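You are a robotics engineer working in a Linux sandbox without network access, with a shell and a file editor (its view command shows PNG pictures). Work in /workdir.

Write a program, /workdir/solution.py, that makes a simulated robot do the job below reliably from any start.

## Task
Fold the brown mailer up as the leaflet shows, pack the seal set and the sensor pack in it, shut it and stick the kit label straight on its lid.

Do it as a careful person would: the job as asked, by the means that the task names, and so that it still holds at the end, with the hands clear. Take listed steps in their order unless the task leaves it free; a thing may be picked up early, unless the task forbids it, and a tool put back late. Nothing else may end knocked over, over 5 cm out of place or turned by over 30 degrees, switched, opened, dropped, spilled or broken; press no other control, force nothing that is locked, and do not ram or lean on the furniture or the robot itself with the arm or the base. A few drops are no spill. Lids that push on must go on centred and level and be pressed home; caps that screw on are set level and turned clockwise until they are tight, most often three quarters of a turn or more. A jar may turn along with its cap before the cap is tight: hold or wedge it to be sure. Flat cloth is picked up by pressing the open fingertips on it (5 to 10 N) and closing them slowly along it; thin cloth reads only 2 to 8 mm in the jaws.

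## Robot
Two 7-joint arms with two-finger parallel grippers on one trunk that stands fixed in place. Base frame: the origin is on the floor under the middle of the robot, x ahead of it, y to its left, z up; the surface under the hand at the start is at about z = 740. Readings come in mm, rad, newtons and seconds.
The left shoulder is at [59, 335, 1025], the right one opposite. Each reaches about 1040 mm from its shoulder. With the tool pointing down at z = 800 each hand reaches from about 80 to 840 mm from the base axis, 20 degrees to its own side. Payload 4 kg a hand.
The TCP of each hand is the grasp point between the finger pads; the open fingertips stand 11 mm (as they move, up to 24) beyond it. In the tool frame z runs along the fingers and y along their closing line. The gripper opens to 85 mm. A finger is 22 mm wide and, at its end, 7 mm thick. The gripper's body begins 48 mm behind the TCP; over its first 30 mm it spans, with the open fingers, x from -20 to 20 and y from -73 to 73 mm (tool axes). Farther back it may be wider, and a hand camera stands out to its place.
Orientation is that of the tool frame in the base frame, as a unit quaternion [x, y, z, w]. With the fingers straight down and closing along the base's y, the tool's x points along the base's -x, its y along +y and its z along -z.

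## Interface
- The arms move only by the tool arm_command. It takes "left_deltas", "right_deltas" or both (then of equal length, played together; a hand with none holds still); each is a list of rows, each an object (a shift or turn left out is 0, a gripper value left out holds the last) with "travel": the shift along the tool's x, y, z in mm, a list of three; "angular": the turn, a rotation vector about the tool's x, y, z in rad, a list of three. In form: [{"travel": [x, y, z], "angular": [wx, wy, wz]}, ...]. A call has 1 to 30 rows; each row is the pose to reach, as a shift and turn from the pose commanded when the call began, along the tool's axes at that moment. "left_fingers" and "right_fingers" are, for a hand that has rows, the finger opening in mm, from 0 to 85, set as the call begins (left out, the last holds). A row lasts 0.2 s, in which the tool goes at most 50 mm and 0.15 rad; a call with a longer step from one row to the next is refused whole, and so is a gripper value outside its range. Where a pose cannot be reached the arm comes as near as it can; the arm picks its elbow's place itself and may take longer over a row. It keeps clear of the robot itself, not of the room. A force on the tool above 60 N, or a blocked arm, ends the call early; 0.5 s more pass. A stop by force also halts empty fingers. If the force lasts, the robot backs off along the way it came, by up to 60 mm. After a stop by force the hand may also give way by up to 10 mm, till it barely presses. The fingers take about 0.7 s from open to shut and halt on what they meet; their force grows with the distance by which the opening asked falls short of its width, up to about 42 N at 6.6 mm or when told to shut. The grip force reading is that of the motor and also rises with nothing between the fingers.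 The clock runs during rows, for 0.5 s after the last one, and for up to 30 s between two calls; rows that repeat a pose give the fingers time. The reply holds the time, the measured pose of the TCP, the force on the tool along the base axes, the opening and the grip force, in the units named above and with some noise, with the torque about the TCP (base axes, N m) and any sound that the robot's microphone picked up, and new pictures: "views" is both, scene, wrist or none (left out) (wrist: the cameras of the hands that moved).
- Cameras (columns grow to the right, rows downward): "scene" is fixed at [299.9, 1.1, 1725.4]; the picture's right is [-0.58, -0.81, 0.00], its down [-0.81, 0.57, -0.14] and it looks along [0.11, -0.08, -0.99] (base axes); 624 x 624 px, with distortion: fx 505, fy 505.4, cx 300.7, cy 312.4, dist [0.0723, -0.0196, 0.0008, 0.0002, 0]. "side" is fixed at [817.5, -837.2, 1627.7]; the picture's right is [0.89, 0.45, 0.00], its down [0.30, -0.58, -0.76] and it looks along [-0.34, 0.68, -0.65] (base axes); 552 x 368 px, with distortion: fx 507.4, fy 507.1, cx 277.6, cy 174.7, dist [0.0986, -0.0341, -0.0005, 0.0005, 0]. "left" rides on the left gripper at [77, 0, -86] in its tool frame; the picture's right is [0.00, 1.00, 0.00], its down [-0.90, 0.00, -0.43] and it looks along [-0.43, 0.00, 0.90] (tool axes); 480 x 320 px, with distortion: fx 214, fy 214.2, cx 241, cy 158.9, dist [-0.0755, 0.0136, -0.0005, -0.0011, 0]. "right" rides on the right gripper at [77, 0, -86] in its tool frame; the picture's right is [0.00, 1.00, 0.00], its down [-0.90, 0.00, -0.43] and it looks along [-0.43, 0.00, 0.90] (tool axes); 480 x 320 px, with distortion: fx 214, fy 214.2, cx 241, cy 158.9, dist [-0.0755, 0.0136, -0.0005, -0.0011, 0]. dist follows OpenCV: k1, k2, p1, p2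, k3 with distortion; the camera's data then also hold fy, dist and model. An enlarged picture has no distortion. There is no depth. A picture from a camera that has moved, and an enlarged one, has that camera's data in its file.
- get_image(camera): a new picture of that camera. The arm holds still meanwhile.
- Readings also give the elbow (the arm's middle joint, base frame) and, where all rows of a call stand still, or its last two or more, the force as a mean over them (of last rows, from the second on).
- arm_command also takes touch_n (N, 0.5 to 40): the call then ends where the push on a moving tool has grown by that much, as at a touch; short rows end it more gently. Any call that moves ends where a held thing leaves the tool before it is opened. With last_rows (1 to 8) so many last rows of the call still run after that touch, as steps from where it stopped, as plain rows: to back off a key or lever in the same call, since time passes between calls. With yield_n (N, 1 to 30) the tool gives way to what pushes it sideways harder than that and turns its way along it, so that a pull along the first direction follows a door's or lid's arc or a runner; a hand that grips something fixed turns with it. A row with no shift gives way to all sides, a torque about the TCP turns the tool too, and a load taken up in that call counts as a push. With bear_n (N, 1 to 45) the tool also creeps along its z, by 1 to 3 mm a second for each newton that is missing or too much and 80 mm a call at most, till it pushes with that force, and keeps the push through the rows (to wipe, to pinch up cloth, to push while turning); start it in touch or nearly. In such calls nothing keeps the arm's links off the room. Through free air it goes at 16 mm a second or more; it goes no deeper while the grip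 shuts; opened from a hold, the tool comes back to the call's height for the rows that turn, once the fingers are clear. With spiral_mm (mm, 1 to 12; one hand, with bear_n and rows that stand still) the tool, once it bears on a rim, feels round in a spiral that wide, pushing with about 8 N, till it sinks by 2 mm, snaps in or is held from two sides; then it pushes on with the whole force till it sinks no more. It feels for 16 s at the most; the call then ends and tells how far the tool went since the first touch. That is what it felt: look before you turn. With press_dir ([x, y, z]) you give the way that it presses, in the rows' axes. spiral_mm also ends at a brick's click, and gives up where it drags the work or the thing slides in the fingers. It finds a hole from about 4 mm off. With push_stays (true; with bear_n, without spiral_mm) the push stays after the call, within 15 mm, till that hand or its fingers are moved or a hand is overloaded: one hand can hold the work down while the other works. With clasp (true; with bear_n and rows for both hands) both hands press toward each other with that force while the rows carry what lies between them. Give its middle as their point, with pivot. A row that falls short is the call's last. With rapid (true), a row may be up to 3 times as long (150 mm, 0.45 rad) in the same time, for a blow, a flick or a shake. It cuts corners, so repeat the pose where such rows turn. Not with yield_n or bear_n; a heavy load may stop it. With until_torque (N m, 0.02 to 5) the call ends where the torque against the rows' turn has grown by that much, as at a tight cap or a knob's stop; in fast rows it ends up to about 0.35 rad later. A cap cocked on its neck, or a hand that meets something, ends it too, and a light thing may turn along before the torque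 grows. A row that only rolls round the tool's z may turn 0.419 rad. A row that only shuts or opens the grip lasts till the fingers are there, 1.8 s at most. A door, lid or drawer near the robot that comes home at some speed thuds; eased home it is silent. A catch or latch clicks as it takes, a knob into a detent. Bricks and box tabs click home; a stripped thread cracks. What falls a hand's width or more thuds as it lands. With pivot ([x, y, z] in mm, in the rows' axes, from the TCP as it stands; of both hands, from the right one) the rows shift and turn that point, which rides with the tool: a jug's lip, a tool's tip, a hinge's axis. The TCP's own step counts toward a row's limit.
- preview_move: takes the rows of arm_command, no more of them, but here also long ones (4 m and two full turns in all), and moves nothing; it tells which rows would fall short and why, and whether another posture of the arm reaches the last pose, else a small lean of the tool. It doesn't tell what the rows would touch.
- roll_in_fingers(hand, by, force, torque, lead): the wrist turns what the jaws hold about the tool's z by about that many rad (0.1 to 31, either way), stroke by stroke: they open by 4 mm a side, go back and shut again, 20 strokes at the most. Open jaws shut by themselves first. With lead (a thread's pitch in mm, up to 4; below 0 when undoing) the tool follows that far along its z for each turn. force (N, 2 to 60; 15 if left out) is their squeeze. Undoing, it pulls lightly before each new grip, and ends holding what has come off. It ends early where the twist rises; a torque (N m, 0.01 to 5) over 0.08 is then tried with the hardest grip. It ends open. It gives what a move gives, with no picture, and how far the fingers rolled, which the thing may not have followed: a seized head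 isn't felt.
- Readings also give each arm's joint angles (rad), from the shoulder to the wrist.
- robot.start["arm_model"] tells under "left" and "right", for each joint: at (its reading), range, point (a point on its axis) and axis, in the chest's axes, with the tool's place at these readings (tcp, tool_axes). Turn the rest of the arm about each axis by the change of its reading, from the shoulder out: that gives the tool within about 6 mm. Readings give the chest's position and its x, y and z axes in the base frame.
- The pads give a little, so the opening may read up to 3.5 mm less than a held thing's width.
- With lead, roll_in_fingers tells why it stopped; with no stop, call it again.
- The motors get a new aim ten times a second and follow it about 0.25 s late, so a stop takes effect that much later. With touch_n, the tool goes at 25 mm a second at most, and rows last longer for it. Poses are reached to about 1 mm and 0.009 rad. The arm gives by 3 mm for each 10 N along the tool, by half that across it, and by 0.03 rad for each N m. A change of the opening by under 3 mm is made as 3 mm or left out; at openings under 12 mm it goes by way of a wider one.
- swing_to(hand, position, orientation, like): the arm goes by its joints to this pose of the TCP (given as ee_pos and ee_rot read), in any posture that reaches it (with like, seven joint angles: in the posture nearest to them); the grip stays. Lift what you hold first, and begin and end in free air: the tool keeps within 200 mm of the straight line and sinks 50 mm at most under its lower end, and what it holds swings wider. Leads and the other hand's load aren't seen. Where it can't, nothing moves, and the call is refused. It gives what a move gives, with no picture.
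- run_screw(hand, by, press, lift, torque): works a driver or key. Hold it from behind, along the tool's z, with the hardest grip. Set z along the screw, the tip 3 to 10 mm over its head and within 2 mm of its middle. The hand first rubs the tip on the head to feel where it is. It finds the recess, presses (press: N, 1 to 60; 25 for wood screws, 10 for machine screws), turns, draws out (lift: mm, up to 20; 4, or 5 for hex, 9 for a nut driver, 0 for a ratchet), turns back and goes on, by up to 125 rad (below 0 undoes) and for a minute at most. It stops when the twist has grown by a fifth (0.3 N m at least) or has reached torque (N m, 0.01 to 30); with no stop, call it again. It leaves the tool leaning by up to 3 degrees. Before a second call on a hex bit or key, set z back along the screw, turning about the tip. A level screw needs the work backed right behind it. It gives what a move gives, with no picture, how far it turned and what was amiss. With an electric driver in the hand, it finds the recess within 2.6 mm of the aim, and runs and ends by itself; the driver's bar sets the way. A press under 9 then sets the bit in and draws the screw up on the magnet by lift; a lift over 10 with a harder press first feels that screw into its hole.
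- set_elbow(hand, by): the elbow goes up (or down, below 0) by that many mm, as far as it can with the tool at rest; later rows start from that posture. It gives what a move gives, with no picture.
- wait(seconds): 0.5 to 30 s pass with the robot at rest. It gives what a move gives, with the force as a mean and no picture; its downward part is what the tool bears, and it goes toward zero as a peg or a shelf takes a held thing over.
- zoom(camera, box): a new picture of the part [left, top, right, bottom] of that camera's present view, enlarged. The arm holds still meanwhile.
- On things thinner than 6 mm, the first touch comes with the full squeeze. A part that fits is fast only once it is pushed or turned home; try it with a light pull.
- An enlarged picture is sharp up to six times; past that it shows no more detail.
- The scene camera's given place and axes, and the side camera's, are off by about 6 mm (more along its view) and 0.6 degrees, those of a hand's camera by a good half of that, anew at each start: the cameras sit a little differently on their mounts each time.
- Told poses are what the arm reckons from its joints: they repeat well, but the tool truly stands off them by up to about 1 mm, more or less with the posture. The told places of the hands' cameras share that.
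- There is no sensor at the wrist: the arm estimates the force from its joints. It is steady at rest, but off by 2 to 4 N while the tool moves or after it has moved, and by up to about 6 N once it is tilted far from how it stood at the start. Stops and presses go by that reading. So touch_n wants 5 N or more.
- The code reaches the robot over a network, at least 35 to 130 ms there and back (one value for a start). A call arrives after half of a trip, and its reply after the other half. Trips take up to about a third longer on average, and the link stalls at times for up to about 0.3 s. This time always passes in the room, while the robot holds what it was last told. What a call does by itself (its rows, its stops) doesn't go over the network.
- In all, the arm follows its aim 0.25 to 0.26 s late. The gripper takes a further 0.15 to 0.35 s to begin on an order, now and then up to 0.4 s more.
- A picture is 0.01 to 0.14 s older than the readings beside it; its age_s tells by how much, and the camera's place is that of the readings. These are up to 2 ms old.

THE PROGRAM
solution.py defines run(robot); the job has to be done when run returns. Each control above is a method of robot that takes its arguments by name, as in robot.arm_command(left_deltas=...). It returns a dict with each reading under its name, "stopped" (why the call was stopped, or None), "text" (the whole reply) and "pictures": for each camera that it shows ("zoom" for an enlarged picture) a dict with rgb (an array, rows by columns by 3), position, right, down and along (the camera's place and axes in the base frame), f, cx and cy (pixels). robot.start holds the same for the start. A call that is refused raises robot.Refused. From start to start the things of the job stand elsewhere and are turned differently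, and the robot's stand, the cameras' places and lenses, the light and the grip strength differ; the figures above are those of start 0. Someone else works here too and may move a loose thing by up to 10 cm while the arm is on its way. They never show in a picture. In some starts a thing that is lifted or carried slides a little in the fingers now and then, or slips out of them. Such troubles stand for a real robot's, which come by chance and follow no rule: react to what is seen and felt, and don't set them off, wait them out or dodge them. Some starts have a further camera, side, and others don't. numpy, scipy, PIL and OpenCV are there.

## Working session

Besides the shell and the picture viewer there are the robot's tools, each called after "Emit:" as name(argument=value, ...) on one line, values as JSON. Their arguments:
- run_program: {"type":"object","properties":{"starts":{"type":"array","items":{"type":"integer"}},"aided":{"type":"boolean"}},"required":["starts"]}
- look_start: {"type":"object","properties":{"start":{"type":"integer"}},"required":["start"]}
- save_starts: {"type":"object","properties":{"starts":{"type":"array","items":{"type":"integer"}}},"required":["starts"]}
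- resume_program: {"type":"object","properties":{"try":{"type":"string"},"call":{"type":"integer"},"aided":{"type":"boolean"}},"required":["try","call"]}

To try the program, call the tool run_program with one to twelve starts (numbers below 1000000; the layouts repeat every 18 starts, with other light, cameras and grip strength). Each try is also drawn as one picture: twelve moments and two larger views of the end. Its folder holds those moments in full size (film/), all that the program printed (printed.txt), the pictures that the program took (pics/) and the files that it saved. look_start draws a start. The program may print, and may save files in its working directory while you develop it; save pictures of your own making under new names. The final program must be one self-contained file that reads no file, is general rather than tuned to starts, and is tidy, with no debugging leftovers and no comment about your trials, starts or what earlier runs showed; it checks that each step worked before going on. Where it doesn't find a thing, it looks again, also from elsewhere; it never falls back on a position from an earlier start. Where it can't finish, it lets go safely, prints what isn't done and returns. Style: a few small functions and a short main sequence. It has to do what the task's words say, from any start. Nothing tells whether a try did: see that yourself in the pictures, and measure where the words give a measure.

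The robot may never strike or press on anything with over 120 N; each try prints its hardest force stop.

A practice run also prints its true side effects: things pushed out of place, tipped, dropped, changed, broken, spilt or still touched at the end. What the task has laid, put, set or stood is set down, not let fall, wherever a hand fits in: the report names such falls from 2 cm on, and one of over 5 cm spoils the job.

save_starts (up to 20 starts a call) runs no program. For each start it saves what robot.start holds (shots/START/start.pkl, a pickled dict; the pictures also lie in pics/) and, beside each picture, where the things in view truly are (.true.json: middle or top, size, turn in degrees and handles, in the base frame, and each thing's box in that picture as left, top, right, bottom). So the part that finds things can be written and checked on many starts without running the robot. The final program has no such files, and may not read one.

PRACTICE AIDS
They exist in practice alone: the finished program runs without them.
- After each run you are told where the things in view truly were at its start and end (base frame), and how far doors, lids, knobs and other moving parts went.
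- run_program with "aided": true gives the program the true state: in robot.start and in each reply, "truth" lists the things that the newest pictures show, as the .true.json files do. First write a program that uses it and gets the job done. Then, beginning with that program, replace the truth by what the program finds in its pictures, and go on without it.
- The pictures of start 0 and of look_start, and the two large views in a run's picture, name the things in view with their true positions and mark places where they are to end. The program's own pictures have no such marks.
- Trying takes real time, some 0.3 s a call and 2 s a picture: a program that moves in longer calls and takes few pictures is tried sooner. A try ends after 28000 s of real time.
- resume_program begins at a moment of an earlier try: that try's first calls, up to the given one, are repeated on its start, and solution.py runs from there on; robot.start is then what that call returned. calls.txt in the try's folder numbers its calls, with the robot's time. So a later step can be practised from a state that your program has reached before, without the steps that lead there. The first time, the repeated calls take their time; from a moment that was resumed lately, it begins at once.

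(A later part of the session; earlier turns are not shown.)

```bash
cd /workdir; ls; cat dev/core.py; cat dev/dbg.py; cat dev/mk.sh; cat dev/sheet.py
```

```text
dev
pics
runs
shots
solution.py
start0
tmp
import numpy as np
import cv2
from scipy.spatial.transform import Rotation

TABLE = 740.0
CARD = 2.8
LEFT, RIGHT = -1, 1
NAME = {LEFT: "left", RIGHT: "right"}
UP = np.array([0.0, 0.0, 1.0])


class Failed(Exception):
    """A step could not be done."""


def vec(*parts):
    return np.array(parts, float)


def unit(v):
    return np.asarray(v, float) / np.linalg.norm(v)


def turn(axis, degrees):
    return Rotation.from_rotvec(unit(axis) * np.radians(degrees)).as_matrix()


def sin(degrees):
    return np.sin(np.radians(degrees))


def cos(degrees):
    return np.cos(np.radians(degrees))


def steps(first, last, step):
    return np.linspace(first, last, int(np.ceil(abs(last - first) / step)) + 1)


def finger_reach(opening):
    """How far the fingertips stand beyond the TCP."""
    return np.sqrt(57.5 ** 2 - (opening / 2 - 5.5) ** 2) - 33


def attitude(side, heading=0, out=0, back=0):
    """Tool axes in the box frame for a hand that points down. heading turns the camera from
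    the lid's side outward; out and back lean the wrist outward and toward the lid."""
    down = np.array([[0, 1, 0], [1, 0, 0], [0, 0, -1.0]])
    return turn((1, 0, 0), -back) @ turn((0, 1, 0), side * out) @ turn(UP, -side * heading) @ down


class Frame:
    """A frame on the table: x, y and the direction of its first axis in degrees."""

    def __init__(self, x, y, yaw):
        self.x, self.y, self.yaw = x, y, yaw
        self.origin = vec(x, y, TABLE)
        self.axes = turn(UP, yaw)

    def world(self, points):
        return self.origin + np.asarray(points, float) @ self.axes.T

    def local(self, points):
        return (np.asarray(points, float) - self.origin) @ self.axes

    def shifted(self, by):
        return Frame(*self.world(by)[:2], self.yaw)

    def pose(self, point, tool, opening=0, finger=None):
        """The TCP pose that puts the middle of the fingertips at a point or, with a direction
        given as finger, the inner tip edge of the finger on that side."""
        offset = vec(0, 0, finger_reach(opening))
        if finger is not None:
            offset[1] = np.sign(tool[:, 1] @ finger) * opening / 2
        return self.world(point - tool @ offset), self.axes @ tool


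class Arms:
    """Moves both hands through absolute poses."""

    def __init__(self, robot):
        self.robot = robot
        self.reply = robot.start
        self.aim = {side: self.pose(side) for side in NAME}

    def read(self, side, what):
        return np.array(self.reply[f"{NAME[side]}_{what}"], float)

    def pose(self, side):
        return self.read(side, "ee_pos"), Rotation.from_quat(self.read(side, "ee_rot")).as_matrix()

    def tip(self, side, finger=None):
        position, axes = self.pose(side)
        opening = max(float(self.read(side, "grip_width")), 0)
        across = 0 if finger is None else np.sign(axes[:, 1] @ finger) * opening / 2
        return position + axes @ vec(0, across, finger_reach(opening))

    def rows(self, side, poses, step):
        rows, (p0, r0) = [], self.aim[side]
        for p, r in poses if isinstance(poses, list) else [poses]:
            swing = Rotation.from_matrix(r0.T @ r).as_rotvec()
            count = int(np.ceil(max(np.linalg.norm(p - p0) / step, np.linalg.norm(swing) / 0.13, 1e-6)))
            for share in np.arange(1, count + 1) / count:
                rows.append((p0 + share * (p - p0), r0 @ Rotation.from_rotvec(share * swing).as_matrix()))
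            p0, r0 = p, r
        return rows

    def move(self, paths, step=35, fingers=None, **options):
        """Plays {side: pose or list of poses}; fingers is {side: opening}."""
        fingers = fingers or {}
        rows = {side: self.rows(side, poses, step) for side, poses in paths.items()}
        for side in fingers:
            rows.setdefault(side, [self.aim[side]] * 4)
        count = max(map(len, rows.values()))
        rows = {side: r + r[-1:] * (count - len(r)) for side, r in rows.items()}
        for first in range(0, count, 30):
            call = dict(options)
            for side, path in rows.items():
                p0, r0 = self.aim[side]
                call[NAME[side] + "_deltas"] = [
                    {"travel": (r0.T @ (p - p0)).tolist(),
                     "angular": Rotation.from_matrix(r0.T @ r).as_rotvec().tolist()}
                    for p, r in path[first:first + 30]]
                if side in fingers and first == 0:
                    call[NAME[side] + "_fingers"] = float(fingers[side])
            self.reply = self.robot.arm_command(**call)
            short = self.reply["stopped"] or "out of reach" in self.reply["text"]
            for side, path in rows.items():
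                self.aim[side] = self.pose(side) if short or "bear_n" in options else path[first:first + 30][-1]
            if short:
                return False
        return True

    def settle(self, *sides):
        """In free air: takes the measured poses as the commanded ones."""
        for side in sides:
            self.aim[side] = self.pose(side)

    def swing(self, side, pose, like):
        self.reply = self.robot.swing_to(hand=NAME[side], position=pose[0].tolist(), like=list(like),
                                         orientation=Rotation.from_matrix(pose[1]).as_quat().tolist())
        self.settle(side)

    def bear(self, side, force):
        """Presses straight down and stays so."""
        down = self.aim[side][1].T @ -UP
        self.move({side: [self.aim[side]] * 8}, bear_n=force, push_stays=True, press_dir=down.tolist())

    def shifted(self, side, by):
        return self.aim[side][0] + by, self.aim[side][1]


import time
from PIL import Image
np.set_printoptions(precision=1, suppress=True, linewidth=200)
SHORT = {'front wall':'F','back wall':'B','lid':'lid','tuck flap':'tuck','left front ear':'lfe','right front ear':'rfe','left back ear':'lbe','right back ear':'rbe',
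 'left outer wall':'lO','left wall top':'lT','left inner wall':'lI','right outer wall':'rO','right wall top':'rT','right inner wall':'rI','left lid wing':'lW','right lid wing':'rW'}
class Spy:
    """Wraps the robot: prints odd replies, keeps the truth."""
    def __init__(s, robot):
        s.r = robot; s.start = robot.start; s.Refused = robot.Refused; s.T = {}; s.n = 0; s.calls = 0; s.cams = {}; s.t0 = time.time(); s.note(robot.start); s.last = robot.start
    def note(s, r):
        for t in r.get('truth') or []: s.T[t['name']] = t
    def __getattr__(s, name):
        def call(**a):
            r = getattr(s.r, name)(**a); s.calls += 1; s.note(r)
            if 'left_ee_pos' in r: s.last = r
            if name in ('arm_command', 'swing_to'):
                extra = [l for l in r['text'].split('\n') if not l.startswith(('t:', 'left_', 'right_', 'chest', 'truth')) and 'joints allow' not in l]
                t = ' | '.join(extra).replace("the force on the tool changed by as much as was asked; the commanded pose now lies on the row's line, as far along as the tool got", 'touch')
                if t: print(f'   !#{s.calls}', t[:260])
            return r
        return call
    def state(s, arms, box, name=''):
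        print(f"{name} #{s.calls} t={s.last['t']:.0f}", *[f"{'LR'[h>0]}{box.local(arms.tip(h))} F{box.axes.T @ arms.read(h,'force')} w{float(arms.read(h,'grip_width')):.0f} j7={arms.read(h,'joint angles')[6]:.1f}" for h in NAME])
    def snap(s, box, name='', cam='scene', at=(0,30,30), size=200, save=True, quiet=False):
        if cam not in s.cams: s.cams[cam] = s.get_image(camera=cam)['pictures'][cam]
        c = s.cams[cam]; d = box.world(at) - c['position']; z = d @ c['along']
        q = np.array([c['f'] * (d @ c['right']) / z + c['cx'], c['f'] * (d @ c['down']) / z + c['cy']]); k = size * c['f'] / z
        H, W = c['rgb'].shape[:2]
        r = s.zoom(camera=cam, box=[int(max(0,q[0]-k)), int(max(0,q[1]-k)), int(min(W,q[0]+k)), int(min(H,q[1]+k))])
        if save:
            im = r['pictures']['zoom']['rgb'].copy(); cv2.putText(im, f'{s.n} {name}', (5, 22), 0, 0.8, (255,255,0), 2)
            Image.fromarray(im).save(f's{s.n:02d}.jpg', quality=88); s.n += 1
        T = r.get('truth') or []
        m = [t for t in T if t['name'] == 'brown mailer']
        ms = f"base{box.local(m[0]['centre'])} dyaw{m[0]['yaw']-box.yaw:.0f} tilt{m[0]['tilt']}" if m else ''
        if not quiet: print(f'  [{s.n-1} {name}]', ms, ' '.join(f"{v}={t['now']:.0f}" for k, v in SHORT.items() for t in T if t['name'] == 'brown mailer ' + k and abs(t['now']) > 1.5))
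        return T
    def angle(s, short):
        return [s.T.get('brown mailer ' + k, {}).get('now') for k, v in SHORT.items() if v == short][0]
    def true_frame(s, box=None):
        T = s.start.get('truth') if box is None else None
        for cam in ('scene', 'side'):
            if T and any(t['name'] == 'brown mailer' for t in T): break
            T = s.snap(box, cam=cam, save=False, quiet=True) if box is not None else s.get_image(camera=cam).get('truth')
        T = {t['name']: t for t in T}; m = T['brown mailer']
        A, B = [(0, 0)], [m['centre'][:2]]
        for n, p in (('front wall', (0,-51.5)), ('back wall', (0,51.5)), ('left outer wall', (-88,0)), ('right outer wall', (88,0))):
            if 'brown mailer ' + n in T: A.append(p); B.append(T['brown mailer ' + n]['pivot'][:2])
        A = np.array(A, float) @ [1, 1j]; B = np.array(B, float) @ [1, 1j]
        z = ((B - B.mean()) * np.conj(A - A.mean())).sum() + 6000 * np.exp(1j * np.radians(m['yaw'])); z /= abs(z)
        o = B.mean() - z * A.mean()
        return Frame(o.real, o.imag, np.degrees(np.angle(z)))
#!/bin/bash
cat "$@" > /workdir/solution.py
import sys,glob,os
from PIL import Image
d=sorted(glob.glob('/workdir/runs/*'),key=lambda p:int(os.path.basename(p).split('_')[0]))[-1]
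a=sys.argv[1:]
if a and not a[0].lstrip('-').isdigit() : d=glob.glob('/workdir/runs/'+a.pop(0)+'*')[0]
fs=sorted(glob.glob(d+'/s*.jpg'))
if a: fs=[fs[int(i)] for i in a]
n=len(fs); cols=min(n,4 if n>6 else 3); rows=-(-n//cols); S=min(624,1600//cols)
W=Image.new('RGB',(cols*S,rows*S))
for j,f in enumerate(fs):
    im=Image.open(f); k=S/max(im.size); im=im.resize((int(im.size[0]*k),int(im.size[1]*k)),Image.LANCZOS); W.paste(im,((j%cols)*S,(j//cols)*S))
W.save('/workdir/tmp/sheet.png'); print(d,n)
```

```bash
cd /workdir; cat dev/geom.py; cat dev/c1.py; cat dev/e7.py; cat dev/lib0.py
```

```text
"""Offline clearance model."""
import numpy as np, sys
sys.path.insert(0, '/workdir/dev')
from core import *
def hand_boxes(w):
    tip = finger_reach(w); h = w / 2; B = []
    def box(name, lo, hi): B.append((name, (np.array(lo, float) + hi) / 2, np.eye(3), (np.array(hi, float) - lo) / 2))
    def link(name, a, b, hx, t):
        a, b = np.array(a, float), np.array(b, float); d = unit(b - a)
        B.append((name, vec(0, *(a + b) / 2), np.array([[1,0,0],[0,d[1],d[0]],[0,-d[0],d[1]]]), vec(hx, t, np.linalg.norm(b - a) / 2 + t * 0.7)))
    q = 0.8 * (1 - w / 85)
    for s in (-1, 1):
        o = lambda a, b: sorted((s * a, s * b))
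        y = o(h, h + 7); box('pad', (-11, y[0], tip - 37.5), (11, y[1], tip))
        y = o(h + 7, h + 13); box('finger', (-7.5, y[0], tip - 42), (7.5, y[1], tip - 6.5))
        j = (s * (h + 7.5), tip - 44.5); k = (s * (h + 25.5), tip - 51)
        e = (s * (30.6 + 31.5 * np.cos(q) + 4.1 * np.sin(q)), -83.5 + 31.5 * np.sin(q) - 4.1 * np.cos(q))
        link('follower', j, k, 13.5, 6); link('inner', j, (s * 13.2, -77.5), 19.5, 6); link('coupler', k, e, 13.5, 6); link('driver', e, (s * 30.6, -83.5), 8, 7)
    box('palm', (-18, -20, -75), (18, 20, -49)); box('palm2', (-20, -42, -105), (20, 42, -70))
    for a in (0, 45):
        B.append(('base', vec(0, 0, -190), turn(UP, a), vec(33, 33, 86)))
    box('wrist', (-46, -46, -355), (46, 46, -265))
    box('backbox', (-57, -14, -120), (-31, 14, -82)); box('vision', (30, -46, -168), (80, 46, -143))
    B.append(('camera', vec(79, 0, -101), turn((0,1,0), -25), vec(13, 13, 13))); B.append(('bracket', vec(50, 0, -117), turn((0,1,0), -25), vec(20, 5, 4)))
    return B
def placed(pose, w):
    p, R = pose
    return [(n, p + R @ c, R @ A, h) for n, c, A, h in hand_boxes(w)]
def box_points(b, d=5):
    n, c, A, h = b; g = [np.linspace(-x, x, max(2, int(2 * x / d) + 1)) for x in h]
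    P = np.stack(np.meshgrid(*g, indexing='ij'), -1).reshape(-1, 3); P = P[(np.abs(np.abs(P) - h) < 1e-6).any(1)]
    return c + P @ A.T
def sdf(b, P):
    n, c, A, h = b; q = np.abs((P - c) @ A) - h
def hands_gap(a, b):
    best = (1e9, '', '')
    for x in a:
        near = [y for y in b if np.linalg.norm(x[1] - y[1]) - np.linalg.norm(x[3]) - np.linalg.norm(y[3]) < best[0]]
        if near:
            P = box_points(x, 7)
            for y in near: best = min(best, (round(float(sdf(y, P).min()), 1), x[0], y[0]))
    return best
import cv2
def panels(a):
    """name -> (origin, e1, e2 (outward), polygon) in the box frame for hinge angles a."""
    g = lambda k: a.get(k, 0); out = {}
    def child(name, par, at, out2, ang, poly):
        o, e1, e2 = par; n = np.cross(e1, e2); n = n * par_sign[id(par)]
        d = out2[0] * e1 + out2[1] * e2; t = abs(out2[1]) * e1 + abs(out2[0]) * e2
        f = (o + at[0] * e1 + at[1] * e2, t, d * cos(ang) + n * sin(ang)); nn = n * cos(ang) - d * sin(ang)
        par_sign[id(f)] = np.sign(np.cross(f[1], f[2]) @ nn); out[name] = (*f, np.array(poly, float)); keep.append(f); return f
    base = (vec(0,0,1.4), vec(1,0,0), vec(0,1,0)); par_sign = {id(base): 1}; keep = [base]
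    out['base'] = (*base, np.array([(-88,-51.5),(88,-51.5),(88,51.5),(-88,51.5)]))
    rect = lambda w, l: [(-w,0),(w,0),(w,l),(-w,l)]
    F = child('F', base, (0,-51.5), (0,-1), g('F'), rect(85, 56)); Bk = child('B', base, (0,51.5), (0,1), g('B'), rect(85, 57))
    L = child('lid', Bk, (0,57), (0,1), g('lid'), rect(77, 99.7)); child('tuck', L, (0,99.7), (0,1), g('tuck'), [(-72,0),(72,0),(72,30),(65,44),(50,50),(-50,50),(-65,44),(-72,30)])
    ear = [(2,0),(2,42.5),(6,46.5),(38,46.5),(53,21),(54.5,0)]
    for s, k in ((-1,'l'), (1,'r')):
        child(k+'fe', F, (85*s,0), (s,0), g(k+'fe'), ear); child(k+'be', Bk, (85*s,0), (s,0), g(k+'be'), ear)
        child(k+'W', L, (77*s,0), (s,0), g(k+'W'), [(0.5,0),(5.5,16),(12,25),(19.5,32),(36.5,44),(44,47.5),(74.5,47.5),(92,0)])
        O = child(k+'O', base, (88*s,0), (s,0), g(k+'O'), rect(52.5, 57)); T = child(k+'T', O, (0,57), (0,1), g(k+'T'), rect(48, 7))
        child(k+'I', T, (0,7), (0,1), g(k+'I'), [(-48,0),(48,0),(45.5,54.5),(-45.5,54.5)])
    return out
_grid = {}
def panel_points(name, pan):
    o, e1, e2, poly = pan
    if name not in _grid:
        c = poly.astype('f4'); G = [(x, y) for x in np.arange(-90, 95, 4.) for y in np.arange(-52, 101, 4.) if cv2.pointPolygonTest(c, (x, y), False) > 0]
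        for p, q in zip(poly, np.roll(poly, -1, 0)): G += list(np.linspace(p, q, int(np.linalg.norm(q - p) / 2) + 2))
        _grid[name] = np.array(G)
    G = _grid[name]; return o + G[:, :1] * e1 + G[:, 1:] * e2
def card_gaps(hand, ang, limit=6):
    res = []
    for name, pan in panels(ang).items():
        P = panel_points(name, pan); d = min((round(float(sdf(b, P).min()) - 1.4, 1), b[0]) for b in hand)
        if d[0] < limit: res.append(f'{name}:{d[1]}{d[0]}')
    z = min((round(float(box_points(b, 100)[:, 2].min()), 1), b[0]) for b in hand)
    if z[0] < limit: res.append(f'table:{z[1]}{z[0]}')
    return ' '.join(res)
class Local(Frame):
    def __init__(s): Frame.__init__(s, 0, 0, 0); s.origin = vec(0, 0, 0)
LB = Local()
def hand(point, tool, w=0, finger=None): return placed(LB.pose(np.array(point, float), tool, w, finger), w)
from geom import *
def arc(h, d, r, a): return np.array(h, float) + r * (np.array(d) * cos(a) + UP * sin(a))
print('FRONT')
for hp, ha in (((10,12,6), attitude(LEFT, 90, 30, 0)), ((10,12,6), attitude(LEFT, 0, 30, 15)), ((5,12,6), attitude(LEFT, 90, 35, 10))):
    H = hand(hp, ha); print(hp, card_gaps(H, {'F':150}))
    for u, r, a, out, back in ((25,56,0,0,-14),(25,56,60,0,-14),(55,42,30,10,-25),(55,42,100,10,-25),(55,42,155,10,-25)):
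        R = hand(arc((u,-51.5,1.4),(0,-1,0),r,a), attitude(RIGHT, 90, out, back), 30, (0,-1,0))
        print('  ', a, hands_gap(H, R), card_gaps(R, {'F': a}))
print('LID')
for hp, ha in (((10,-5,6), attitude(LEFT, 90, 30, 0)), ((0,-10,6), attitude(LEFT, 90, 35, -8)), ((-20,-10,6), attitude(LEFT, 90, 35, -8))):
    H = hand(hp, ha); print(hp, card_gaps(H, {'F':78,'B':90}))
    for a in (60, 80, 90):
        R = hand(arc((25,51.5,1.4),(0,1,0),200,a), attitude(RIGHT, 90, 0, 14), 30, (0,1,0))
        print('  ', a, hands_gap(H, R), card_gaps(R, {'F': 78, 'B': a}))
H = hand((-140,0,6), attitude(LEFT, 90, 25, 0))
for a, r in ((90,190),(105,170),(120,120),(135,90),(150,80)):
    R = hand(arc((0,51.5,1.4),(0,1,0),r,a), attitude(RIGHT, 90, 0, 14), 0)
    print('  ', a, card_gaps(H, {'F':78,'B':a}), '|', hands_gap(H, R), card_gaps(R, {'F': 78, 'B': a}))
def silhouette(g, name):
    p, R = g.meas('right')
    c = g.r.get_image(camera='scene')['pictures']['scene']; q, z = g.project(c, p - 70 * R[:,2]); k = 150 * c['f'] / z
    c = g.r.zoom(camera='scene', box=[int(q[0]-k), int(q[1]-k), int(q[0]+k), int(q[1]+k)])['pictures']['zoom']
    side = R[:,0] if abs(R[2,0]) < 0.7 else R[:,1]
    a, b = np.meshgrid(np.arange(-130, 130, 0.5), np.arange(-230, 40, 0.5))
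    P = p + a[...,None] * side + b[...,None] * R[:,2] - c['position']; zz = P @ c['along']
    im = cv2.remap(c['rgb'], (c['f'] * (P @ c['right']) / zz + c['cx']).astype('f4'), (c['f'] * (P @ c['down']) / zz + c['cy']).astype('f4'), cv2.INTER_LINEAR)
    im = (255 * (im / 255.) ** 0.6).astype('u1')
    for x in range(-100, 101, 50): cv2.line(im, (2*(x+130), 0), (2*(x+130), 540), (255,0,0), 1)
    for y in range(-200, 1, 50): cv2.line(im, (0, 2*(y+230)), (520, 2*(y+230)), (255,0,0), 1)
    Image.fromarray(im).save(f's{g.n:02d}.jpg', quality=90); g.n += 1
def run(robot):
    g = Rig(robot); g.frame_from_truth()
    cam = robot.start['pictures']['scene']['position']
    p = np.array([450, 0, 1050.]); d = unit(p - cam); z = unit(np.array([0,1,0]) - d * d[1])
    g.move(left=(g.cmd['left'][0] + [0,200,0], g.cmd['left'][1]))
    g.swing('right', (p, axes(z, -d))); silhouette(g, 'open'); g.move(lf=0, rf=0); silhouette(g, 'shut')
    g.swing('right', (p, axes(z, [1,0,0]))); silhouette(g, 'side')
    zl = axes([0.55,-0.25,-1],[0,1,0])[:,2]
    L = lambda z: g.pose([22, 20, z], z=zl, x=[-0.3,1,0], off=(11,0,0))
    W = 30
    def Rp(v, z, lean):   # inner tip edge of the outer finger
        zz = rot([1,0,0], lean) @ [0,0,-1]
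        return g.pose([32, v, z], z=zz, x=[1,0,0], w=W, off=(0, W/2, 0))
    g.move(lf=0, rf=W); g.swing('right', Rp(-120,200,10), [0,0.5,0,2,0,0.7,-1.5]); g.swing('left', L(200), [0,0.5,0,2,0,0.7,-1.5])
    g.move(left=L(12), right=Rp(-120, 12, 10))
    g.move(left=L(3.5), step=3)
    g.hold('left', 30); g.state('hold')
    for over, lean in ((16, 14), (20, 14)):
        z0 = 7 * np.sin(np.radians(lean))
        g.move(right=[Rp(-115, 20, lean), Rp(-115, z0 + 3, lean)])
        g.move(right=Rp(-115, z0 - 1, lean), step=1); g.state('table')
        g.move(right=Rp(-107.6 + over, z0 - 1, lean), step=2); g.state(f'edge {over} {lean}')
        arc = lambda d: Rp(-51.5 - (56 - over) * np.cos(np.radians(d)), z0 - 1 + (56 - over) * np.sin(np.radians(d)), lean)
        for a0, a1 in ((0, 20), (20, 32), (32, 44), (44, 56)):
            g.move(right=[arc(d) for d in range(a0 + 4, a1 + 1, 4)]); g.state(f'{a1}')
            g.snap(f'{over} {lean}', 'side', at=(28,-100,0), size=70)
            if g.angles()['F'] < a1 - 20: break
        else:
            g.move(right=Rp(-130, 45, lean)); g.snap('free', 'side', at=(28,-100,0), size=70); return
        g.move(right=Rp(-115, 30, lean)); g.frame_from_truth()
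import numpy as np, time, cv2
from PIL import Image
from scipy.spatial.transform import Rotation as Rot
np.set_printoptions(precision=1, suppress=True, linewidth=200)
def unit(v):
    v = np.array(v, float); return v / np.linalg.norm(v)
def reach(w):
    return 11 + np.sqrt(57.5**2 - (37 - (85 - w) / 2)**2) - 44
def axes(z, x):
    z = unit(z); x = np.array(x, float); x = unit(x - z * (x @ z))
    return np.column_stack([x, np.cross(z, x), z])
def rot(axis, deg):
    return Rot.from_rotvec(unit(axis) * np.radians(deg)).as_matrix()
SHORT = {'front wall':'F','back wall':'B','lid':'lid','tuck flap':'tuck','left front ear':'lfe','right front ear':'rfe','left back ear':'lbe','right back ear':'rbe',
 'left outer wall':'lO','left wall top':'lT','left inner wall':'lI','right outer wall':'rO','right wall top':'rT','right inner wall':'rI','left lid wing':'lW','right lid wing':'rW'}
class Rig:
    def __init__(s, robot):
        s.r = robot; s.last = robot.start; s.cmd = {}; s.open = {}; s.n = 0; s.t0 = time.time(); s.calls=0
        for h in ('left', 'right'):
            s.sync(h); s.open[h] = s.last[h + '_grip_width']
        s.o = np.zeros(3); s.B = np.eye(3); s.T = {}
        s.note(robot.start)
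    def note(s, r):
        for t in r.get('truth') or []: s.T[t['name']] = t
    def meas(s, h):
        return np.array(s.last[h + '_ee_pos'], float), Rot.from_quat(s.last[h + '_ee_rot']).as_matrix()
    def sync(s, h): s.cmd[h] = s.meas(h)
    def frame_from_truth(s):
        m = s.T['brown mailer']; a = m['yaw']
        s.o = np.array([*m['centre'][:2], 740.]); s.B = rot([0,0,1], a)
    def pose(s, tip, z=(0,0,-1), x=(0,-1,0), w=0, off=(0,0,0)):
        R = s.B @ axes(z, x)
        return s.o + s.B @ np.array(tip, float) - R @ (np.array([0,0,reach(w)]) + off), R
    def tip(s, h):
        p, R = s.meas(h); return s.B.T @ (p + R[:,2] * reach(s.last[h+'_grip_width']) - s.o)
    def rows(s, h, poses, step, turn):
        out = []; p0, R0 = s.cmd[h]
        for p, R in poses:
            rv = Rot.from_matrix(R0.T @ R).as_rotvec()
            n = int(np.ceil(max(np.linalg.norm(p - p0) / step, np.linalg.norm(rv) / turn, 1e-6)))
            out += [(p0 + (p - p0) * k / n, R0 @ Rot.from_rotvec(rv * k / n).as_matrix()) for k in range(1, n + 1)]
            p0, R0 = p, R
        return out
    def move(s, left=None, right=None, step=35, turn=0.12, lf=None, rf=None, quiet=False, **kw):
        paths = {h: s.rows(h, P if isinstance(P, list) else [P], step, turn) for h, P in (('left', left), ('right', right)) if P is not None}
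        fingers = {'left': lf, 'right': rf}
        for h in fingers:
            if fingers[h] is not None and h not in paths: paths[h] = [s.cmd[h]] * 4
        n = max(map(len, paths.values()))
        for h in paths: paths[h] += [paths[h][-1]] * (n - len(paths[h]))
        for i in range(0, n, 30):
            a = dict(kw)
            for h, P in paths.items():
                p0, R0 = s.cmd[h]
                a[h + '_deltas'] = [dict(travel=(R0.T @ (p - p0)).tolist(), angular=Rot.from_matrix(R0.T @ R).as_rotvec().tolist()) for p, R in P[i:i+30]]
                if fingers[h] is not None and i == 0: a[h + '_fingers'] = fingers[h]; s.open[h] = fingers[h]
            r = s.last = s.r.arm_command(**a); s.note(r)
            extra = [l for l in r['text'].split('\n') if not l.startswith(('t:', 'left_', 'right_', 'chest')) and 'joints allow' not in l]
            if extra and not quiet: print('   !', ' | '.join(extra).replace('the force on the tool changed by as much as was asked; the commanded pose now lies on the row\'s line, as far along as the tool got','touch')[:400])
            for h, P in paths.items():
                s.cmd[h] = P[i:i+30][-1]
                e = np.linalg.norm(s.meas(h)[0] - s.cmd[h][0])
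                if r['stopped'] or 'out of reach' in r['text'] or 'bear_n' in kw or 'yield_n' in kw:
                    if not r['stopped'] and e > 12: print('   ! off', h, round(e, 1))
                    s.sync(h)
            if r['stopped']: break
        return r
    def state(s, name=''):
        r = s.last
        print(f"{name} t={r['t']:.0f} real={time.time()-s.t0:.0f}", *[f"{h[0].upper()} tip{s.tip(h)} F{s.B.T @ np.array(r[h+'_force'])} w{r[h+'_grip_width']:.0f}" for h in ('left','right')])
    def project(s, cam, P):
        d = np.array(P, float) - cam['position']; z = d @ cam['along']
        return np.array([cam['f'] * (d @ cam['right']) / z + cam['cx'], cam['f'] * (d @ cam['down']) / z + cam['cy']]), z
    def snap(s, name='', cam='scene', at=(0,30,30), size=230):
        if not hasattr(s, 'cams'): s.cams = {}
        if cam not in s.cams: s.cams[cam] = s.r.get_image(camera=cam)['pictures'][cam]
        c = s.cams[cam]; q, z = s.project(c, s.o + s.B @ np.array(at, float)); k = size * c['f'] / z
        H, W = c['rgb'].shape[:2]
        r = s.r.zoom(camera=cam, box=[int(max(0,q[0]-k)), int(max(0,q[1]-k)), int(min(W,q[0]+k)), int(min(H,q[1]+k))]); s.note(r)
        im = r['pictures']['zoom']['rgb'].copy(); cv2.putText(im, name, (5, 22), 0, 0.8, (255,255,0), 2)
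        Image.fromarray(im).save(f's{s.n:02d}.jpg', quality=88); s.n += 1
        T = r.get('truth') or []
        m = [t for t in T if t['name'] == 'brown mailer']
        ms = f"base{s.B.T @ (np.array(m[0]['centre']) - s.o)} yaw{m[0]['yaw']} tilt{m[0]['tilt']}" if m else ''
        print(f'  [{name}]', ms, ' '.join(f"{v}={t['now']:.0f}" for k, v in SHORT.items() for t in T if t['name'] == 'brown mailer ' + k and (abs(t['now']) > 0.5 or k=='front wall')))
    def swing(s, h, pose, like=None):
        p, R = pose
        a = dict(hand=h, position=p.tolist(), orientation=Rot.from_matrix(R).as_quat().tolist())
        if like is not None: a['like'] = list(like)
        r = s.last = s.r.swing_to(**a); s.note(r); s.sync(h)
        print('   swing', h, r[h + '_joint angles'], r['stopped'], f"t={r['t']}")
    def angles(s):
        return {v: s.T['brown mailer ' + k]['now'] for k, v in SHORT.items() if 'brown mailer ' + k in s.T}
    def hold(s, h, n):
        R = s.cmd[h][1]
        s.move(**{h: [s.cmd[h]] * 8}, bear_n=n, push_stays=True, press_dir=(R.T @ [0,0,-1]).tolist())
```

View /workdir/start0/pics/000_scene.png

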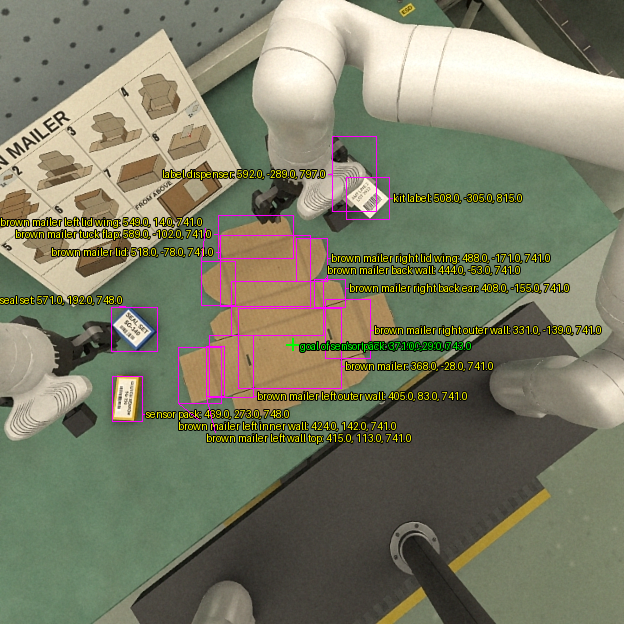

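```bash
cd /workdir; ls runs; ls runs/002*/ runs/002*/pics; ls tmp; cat shots/15/*.true.json | head -c 3500; ls shots/15 shots/15/pics
```

```text
002_start7
003_start8
004_start15
005_start15
006_start15
007_start8
008_start8
009_start15
010_start15
011_start15
012_start15
runs/002_start7/:
calls.txt
film
film.png
pics
printed.txt
solution.py
z_blank.png
z_disp.png
z_lf_a.png
z_lf_all.png
z_lf_b.png
z_lf_c.png
z_step1.png
z_step2.png
z_step3.png
z_step4.png
z_step5.png
z_step6.png
z_step7.png
z_step8.png

runs/002_start7/pics:
000_left.json
000_left.png
000_right.json
000_right.png
000_scene.json
000_scene.png
000_side.json
000_side.png
001_zoom.json
001_zoom.png
002_zoom.json
002_zoom.png
003_zoom.json
003_zoom.png
004_zoom.json
004_zoom.png
005_zoom.json
005_zoom.png
006_zoom.json
006_zoom.png
007_zoom.json
007_zoom.png
008_zoom.json
008_zoom.png
009_zoom.json
009_zoom.png
010_zoom.json
010_zoom.png
011_zoom.json
011_zoom.png
012_zoom.json
012_zoom.png
013_zoom.json
013_zoom.png
014_zoom.json
014_zoom.png
geo.py
o.png
rect.png
rect.py
sheet.png
sheet0.png
sheet1.png
sheet2.png
steps.png
tab.py
top.png
top.py
shots/15:
pics
start.pkl

shots/15/pics:
000_left.json
000_left.png
000_left.true.json
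000_right.json
000_right.png
000_right.true.json
000_scene.json
000_scene.png
000_scene.true.json
000_side.json
000_side.png
000_side.true.jsoncat: 'shots/15/*.true.json': No such file or directory
```

View /workdir/tmp/steps.png

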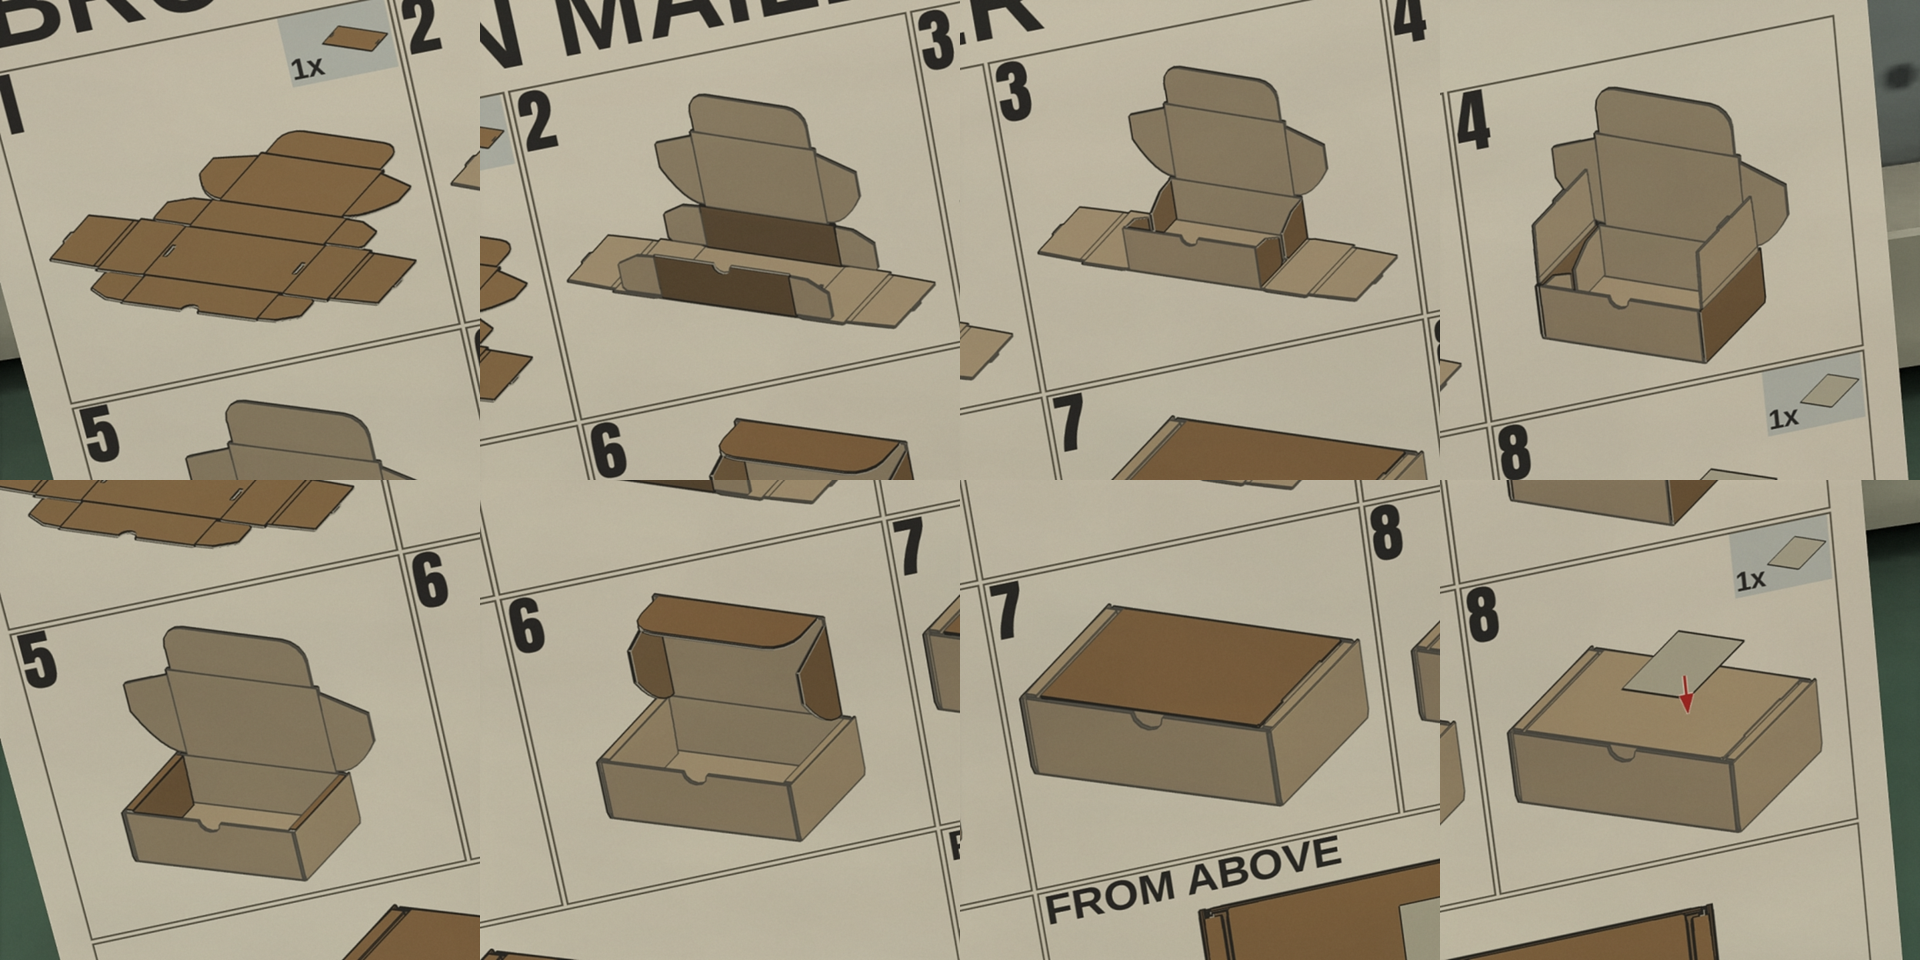

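```bash
cd /workdir; python3 -c "
import json
for t in json.load(open('shots/15/pics/000_scene.true.json')): print(t)
" | cut -c1-420; cat runs/012_start15/printed.txt | cut -c1-250; cat runs/012_start15/calls.txt | head -20 | cut -c1-200
```

```text
time_s
things
   swing right [-0.459, 0.831, -0.757, 2.04, -1.424, 0.983, 2.913] None t=8.6
   swing right [-0.367, 0.771, -0.606, 2.044, -1.471, 1.101, 1.147] None t=18.0
   swing right [1.183, 0.323, 0.351, 1.773, 0.061, 0.99, -2.751] None t=32.0
   swing left [0.077, 0.894, -0.831, 1.136, 0.073, 1.332, -0.621] None t=43.4
hold t=48 real=34 L tip[24.3  9.8  5.7] F[-6.  -8.7 29.7] w0 R tip[  32.1 -105.3   15.4] F[ 0.4  1.5 -0.6] w30
table t=51 real=37 L tip[24.4  9.9  5.7] F[-6.  -8.5 29.6] w0 R tip[  32.1 -101.2    5.2] F[ 1.1  1.1 -0.1] w30
edge 16 14 t=54 real=41 L tip[25.4 15.8  5.8] F[-2.3 -1.7 28.4] w0 R tip[ 32.9 -84.8   4.6] F[  2.8 -12.1   1.8] w32
20 t=55 real=43 L tip[25.5 17.2  5.7] F[-1.7 -0.1 28. ] w0 R tip[ 33.2 -82.4  16. ] F[  1.7 -11.   -1.5] w32
  [16 14] base[0.8 7.6 1. ] yaw-106.0 tilt0 F=12 rO=1
32 t=57 real=46 L tip[25.5 17.4  5.7] F[-1.8 -0.5 29.6] w0 R tip[ 33.3 -79.8  24.4] F[  1.  -11.2  -0.4] w32
  [16 14] base[0.5 8.5 1. ] yaw-106.0 tilt0 F=20 rO=1
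44 t=58 real=48 L tip[25.6 18.   5.7] F[-1.6  0.5 29.2] w0 R tip[ 33.  -75.2  32.2] F[  1.7 -11.3   2.3] w32
  [16 14] base[0.5 8.5 1. ] yaw-106.0 tilt0 F=29 rO=1
56 t=59 real=50 L tip[25.6 18.3  5.7] F[-1.4  0.9 28.9] w0 R tip[ 32.6 -69.2  39.6] F[  4.1 -14.5   5.8] w32
  [16 14] base[0.5 8.5 1. ] yaw-106.0 tilt0 F=38 rO=1
  [free] base[0.5 8.5 1. ] yaw-106.0 tilt0 F=14 rO=1
1 2.8 s arm_command
2 8.6 s swing_to
3 8.7 s get_image
4 8.8 s zoom
5 12.0 s arm_command
6 12.0 s get_image
7 12.1 s zoom
8 18.0 s swing_to
9 18.0 s get_image
10 18.1 s zoom
11 20.1 s arm_command
12 32.0 s swing_to
13 43.4 s swing_to
14 45.1 s arm_command
15 46.3 s arm_command
16 48.5 s arm_command
17 49.5 s arm_command
18 50.8 s arm_command
19 53.8 s arm_command
20 55.4 s arm_command
```

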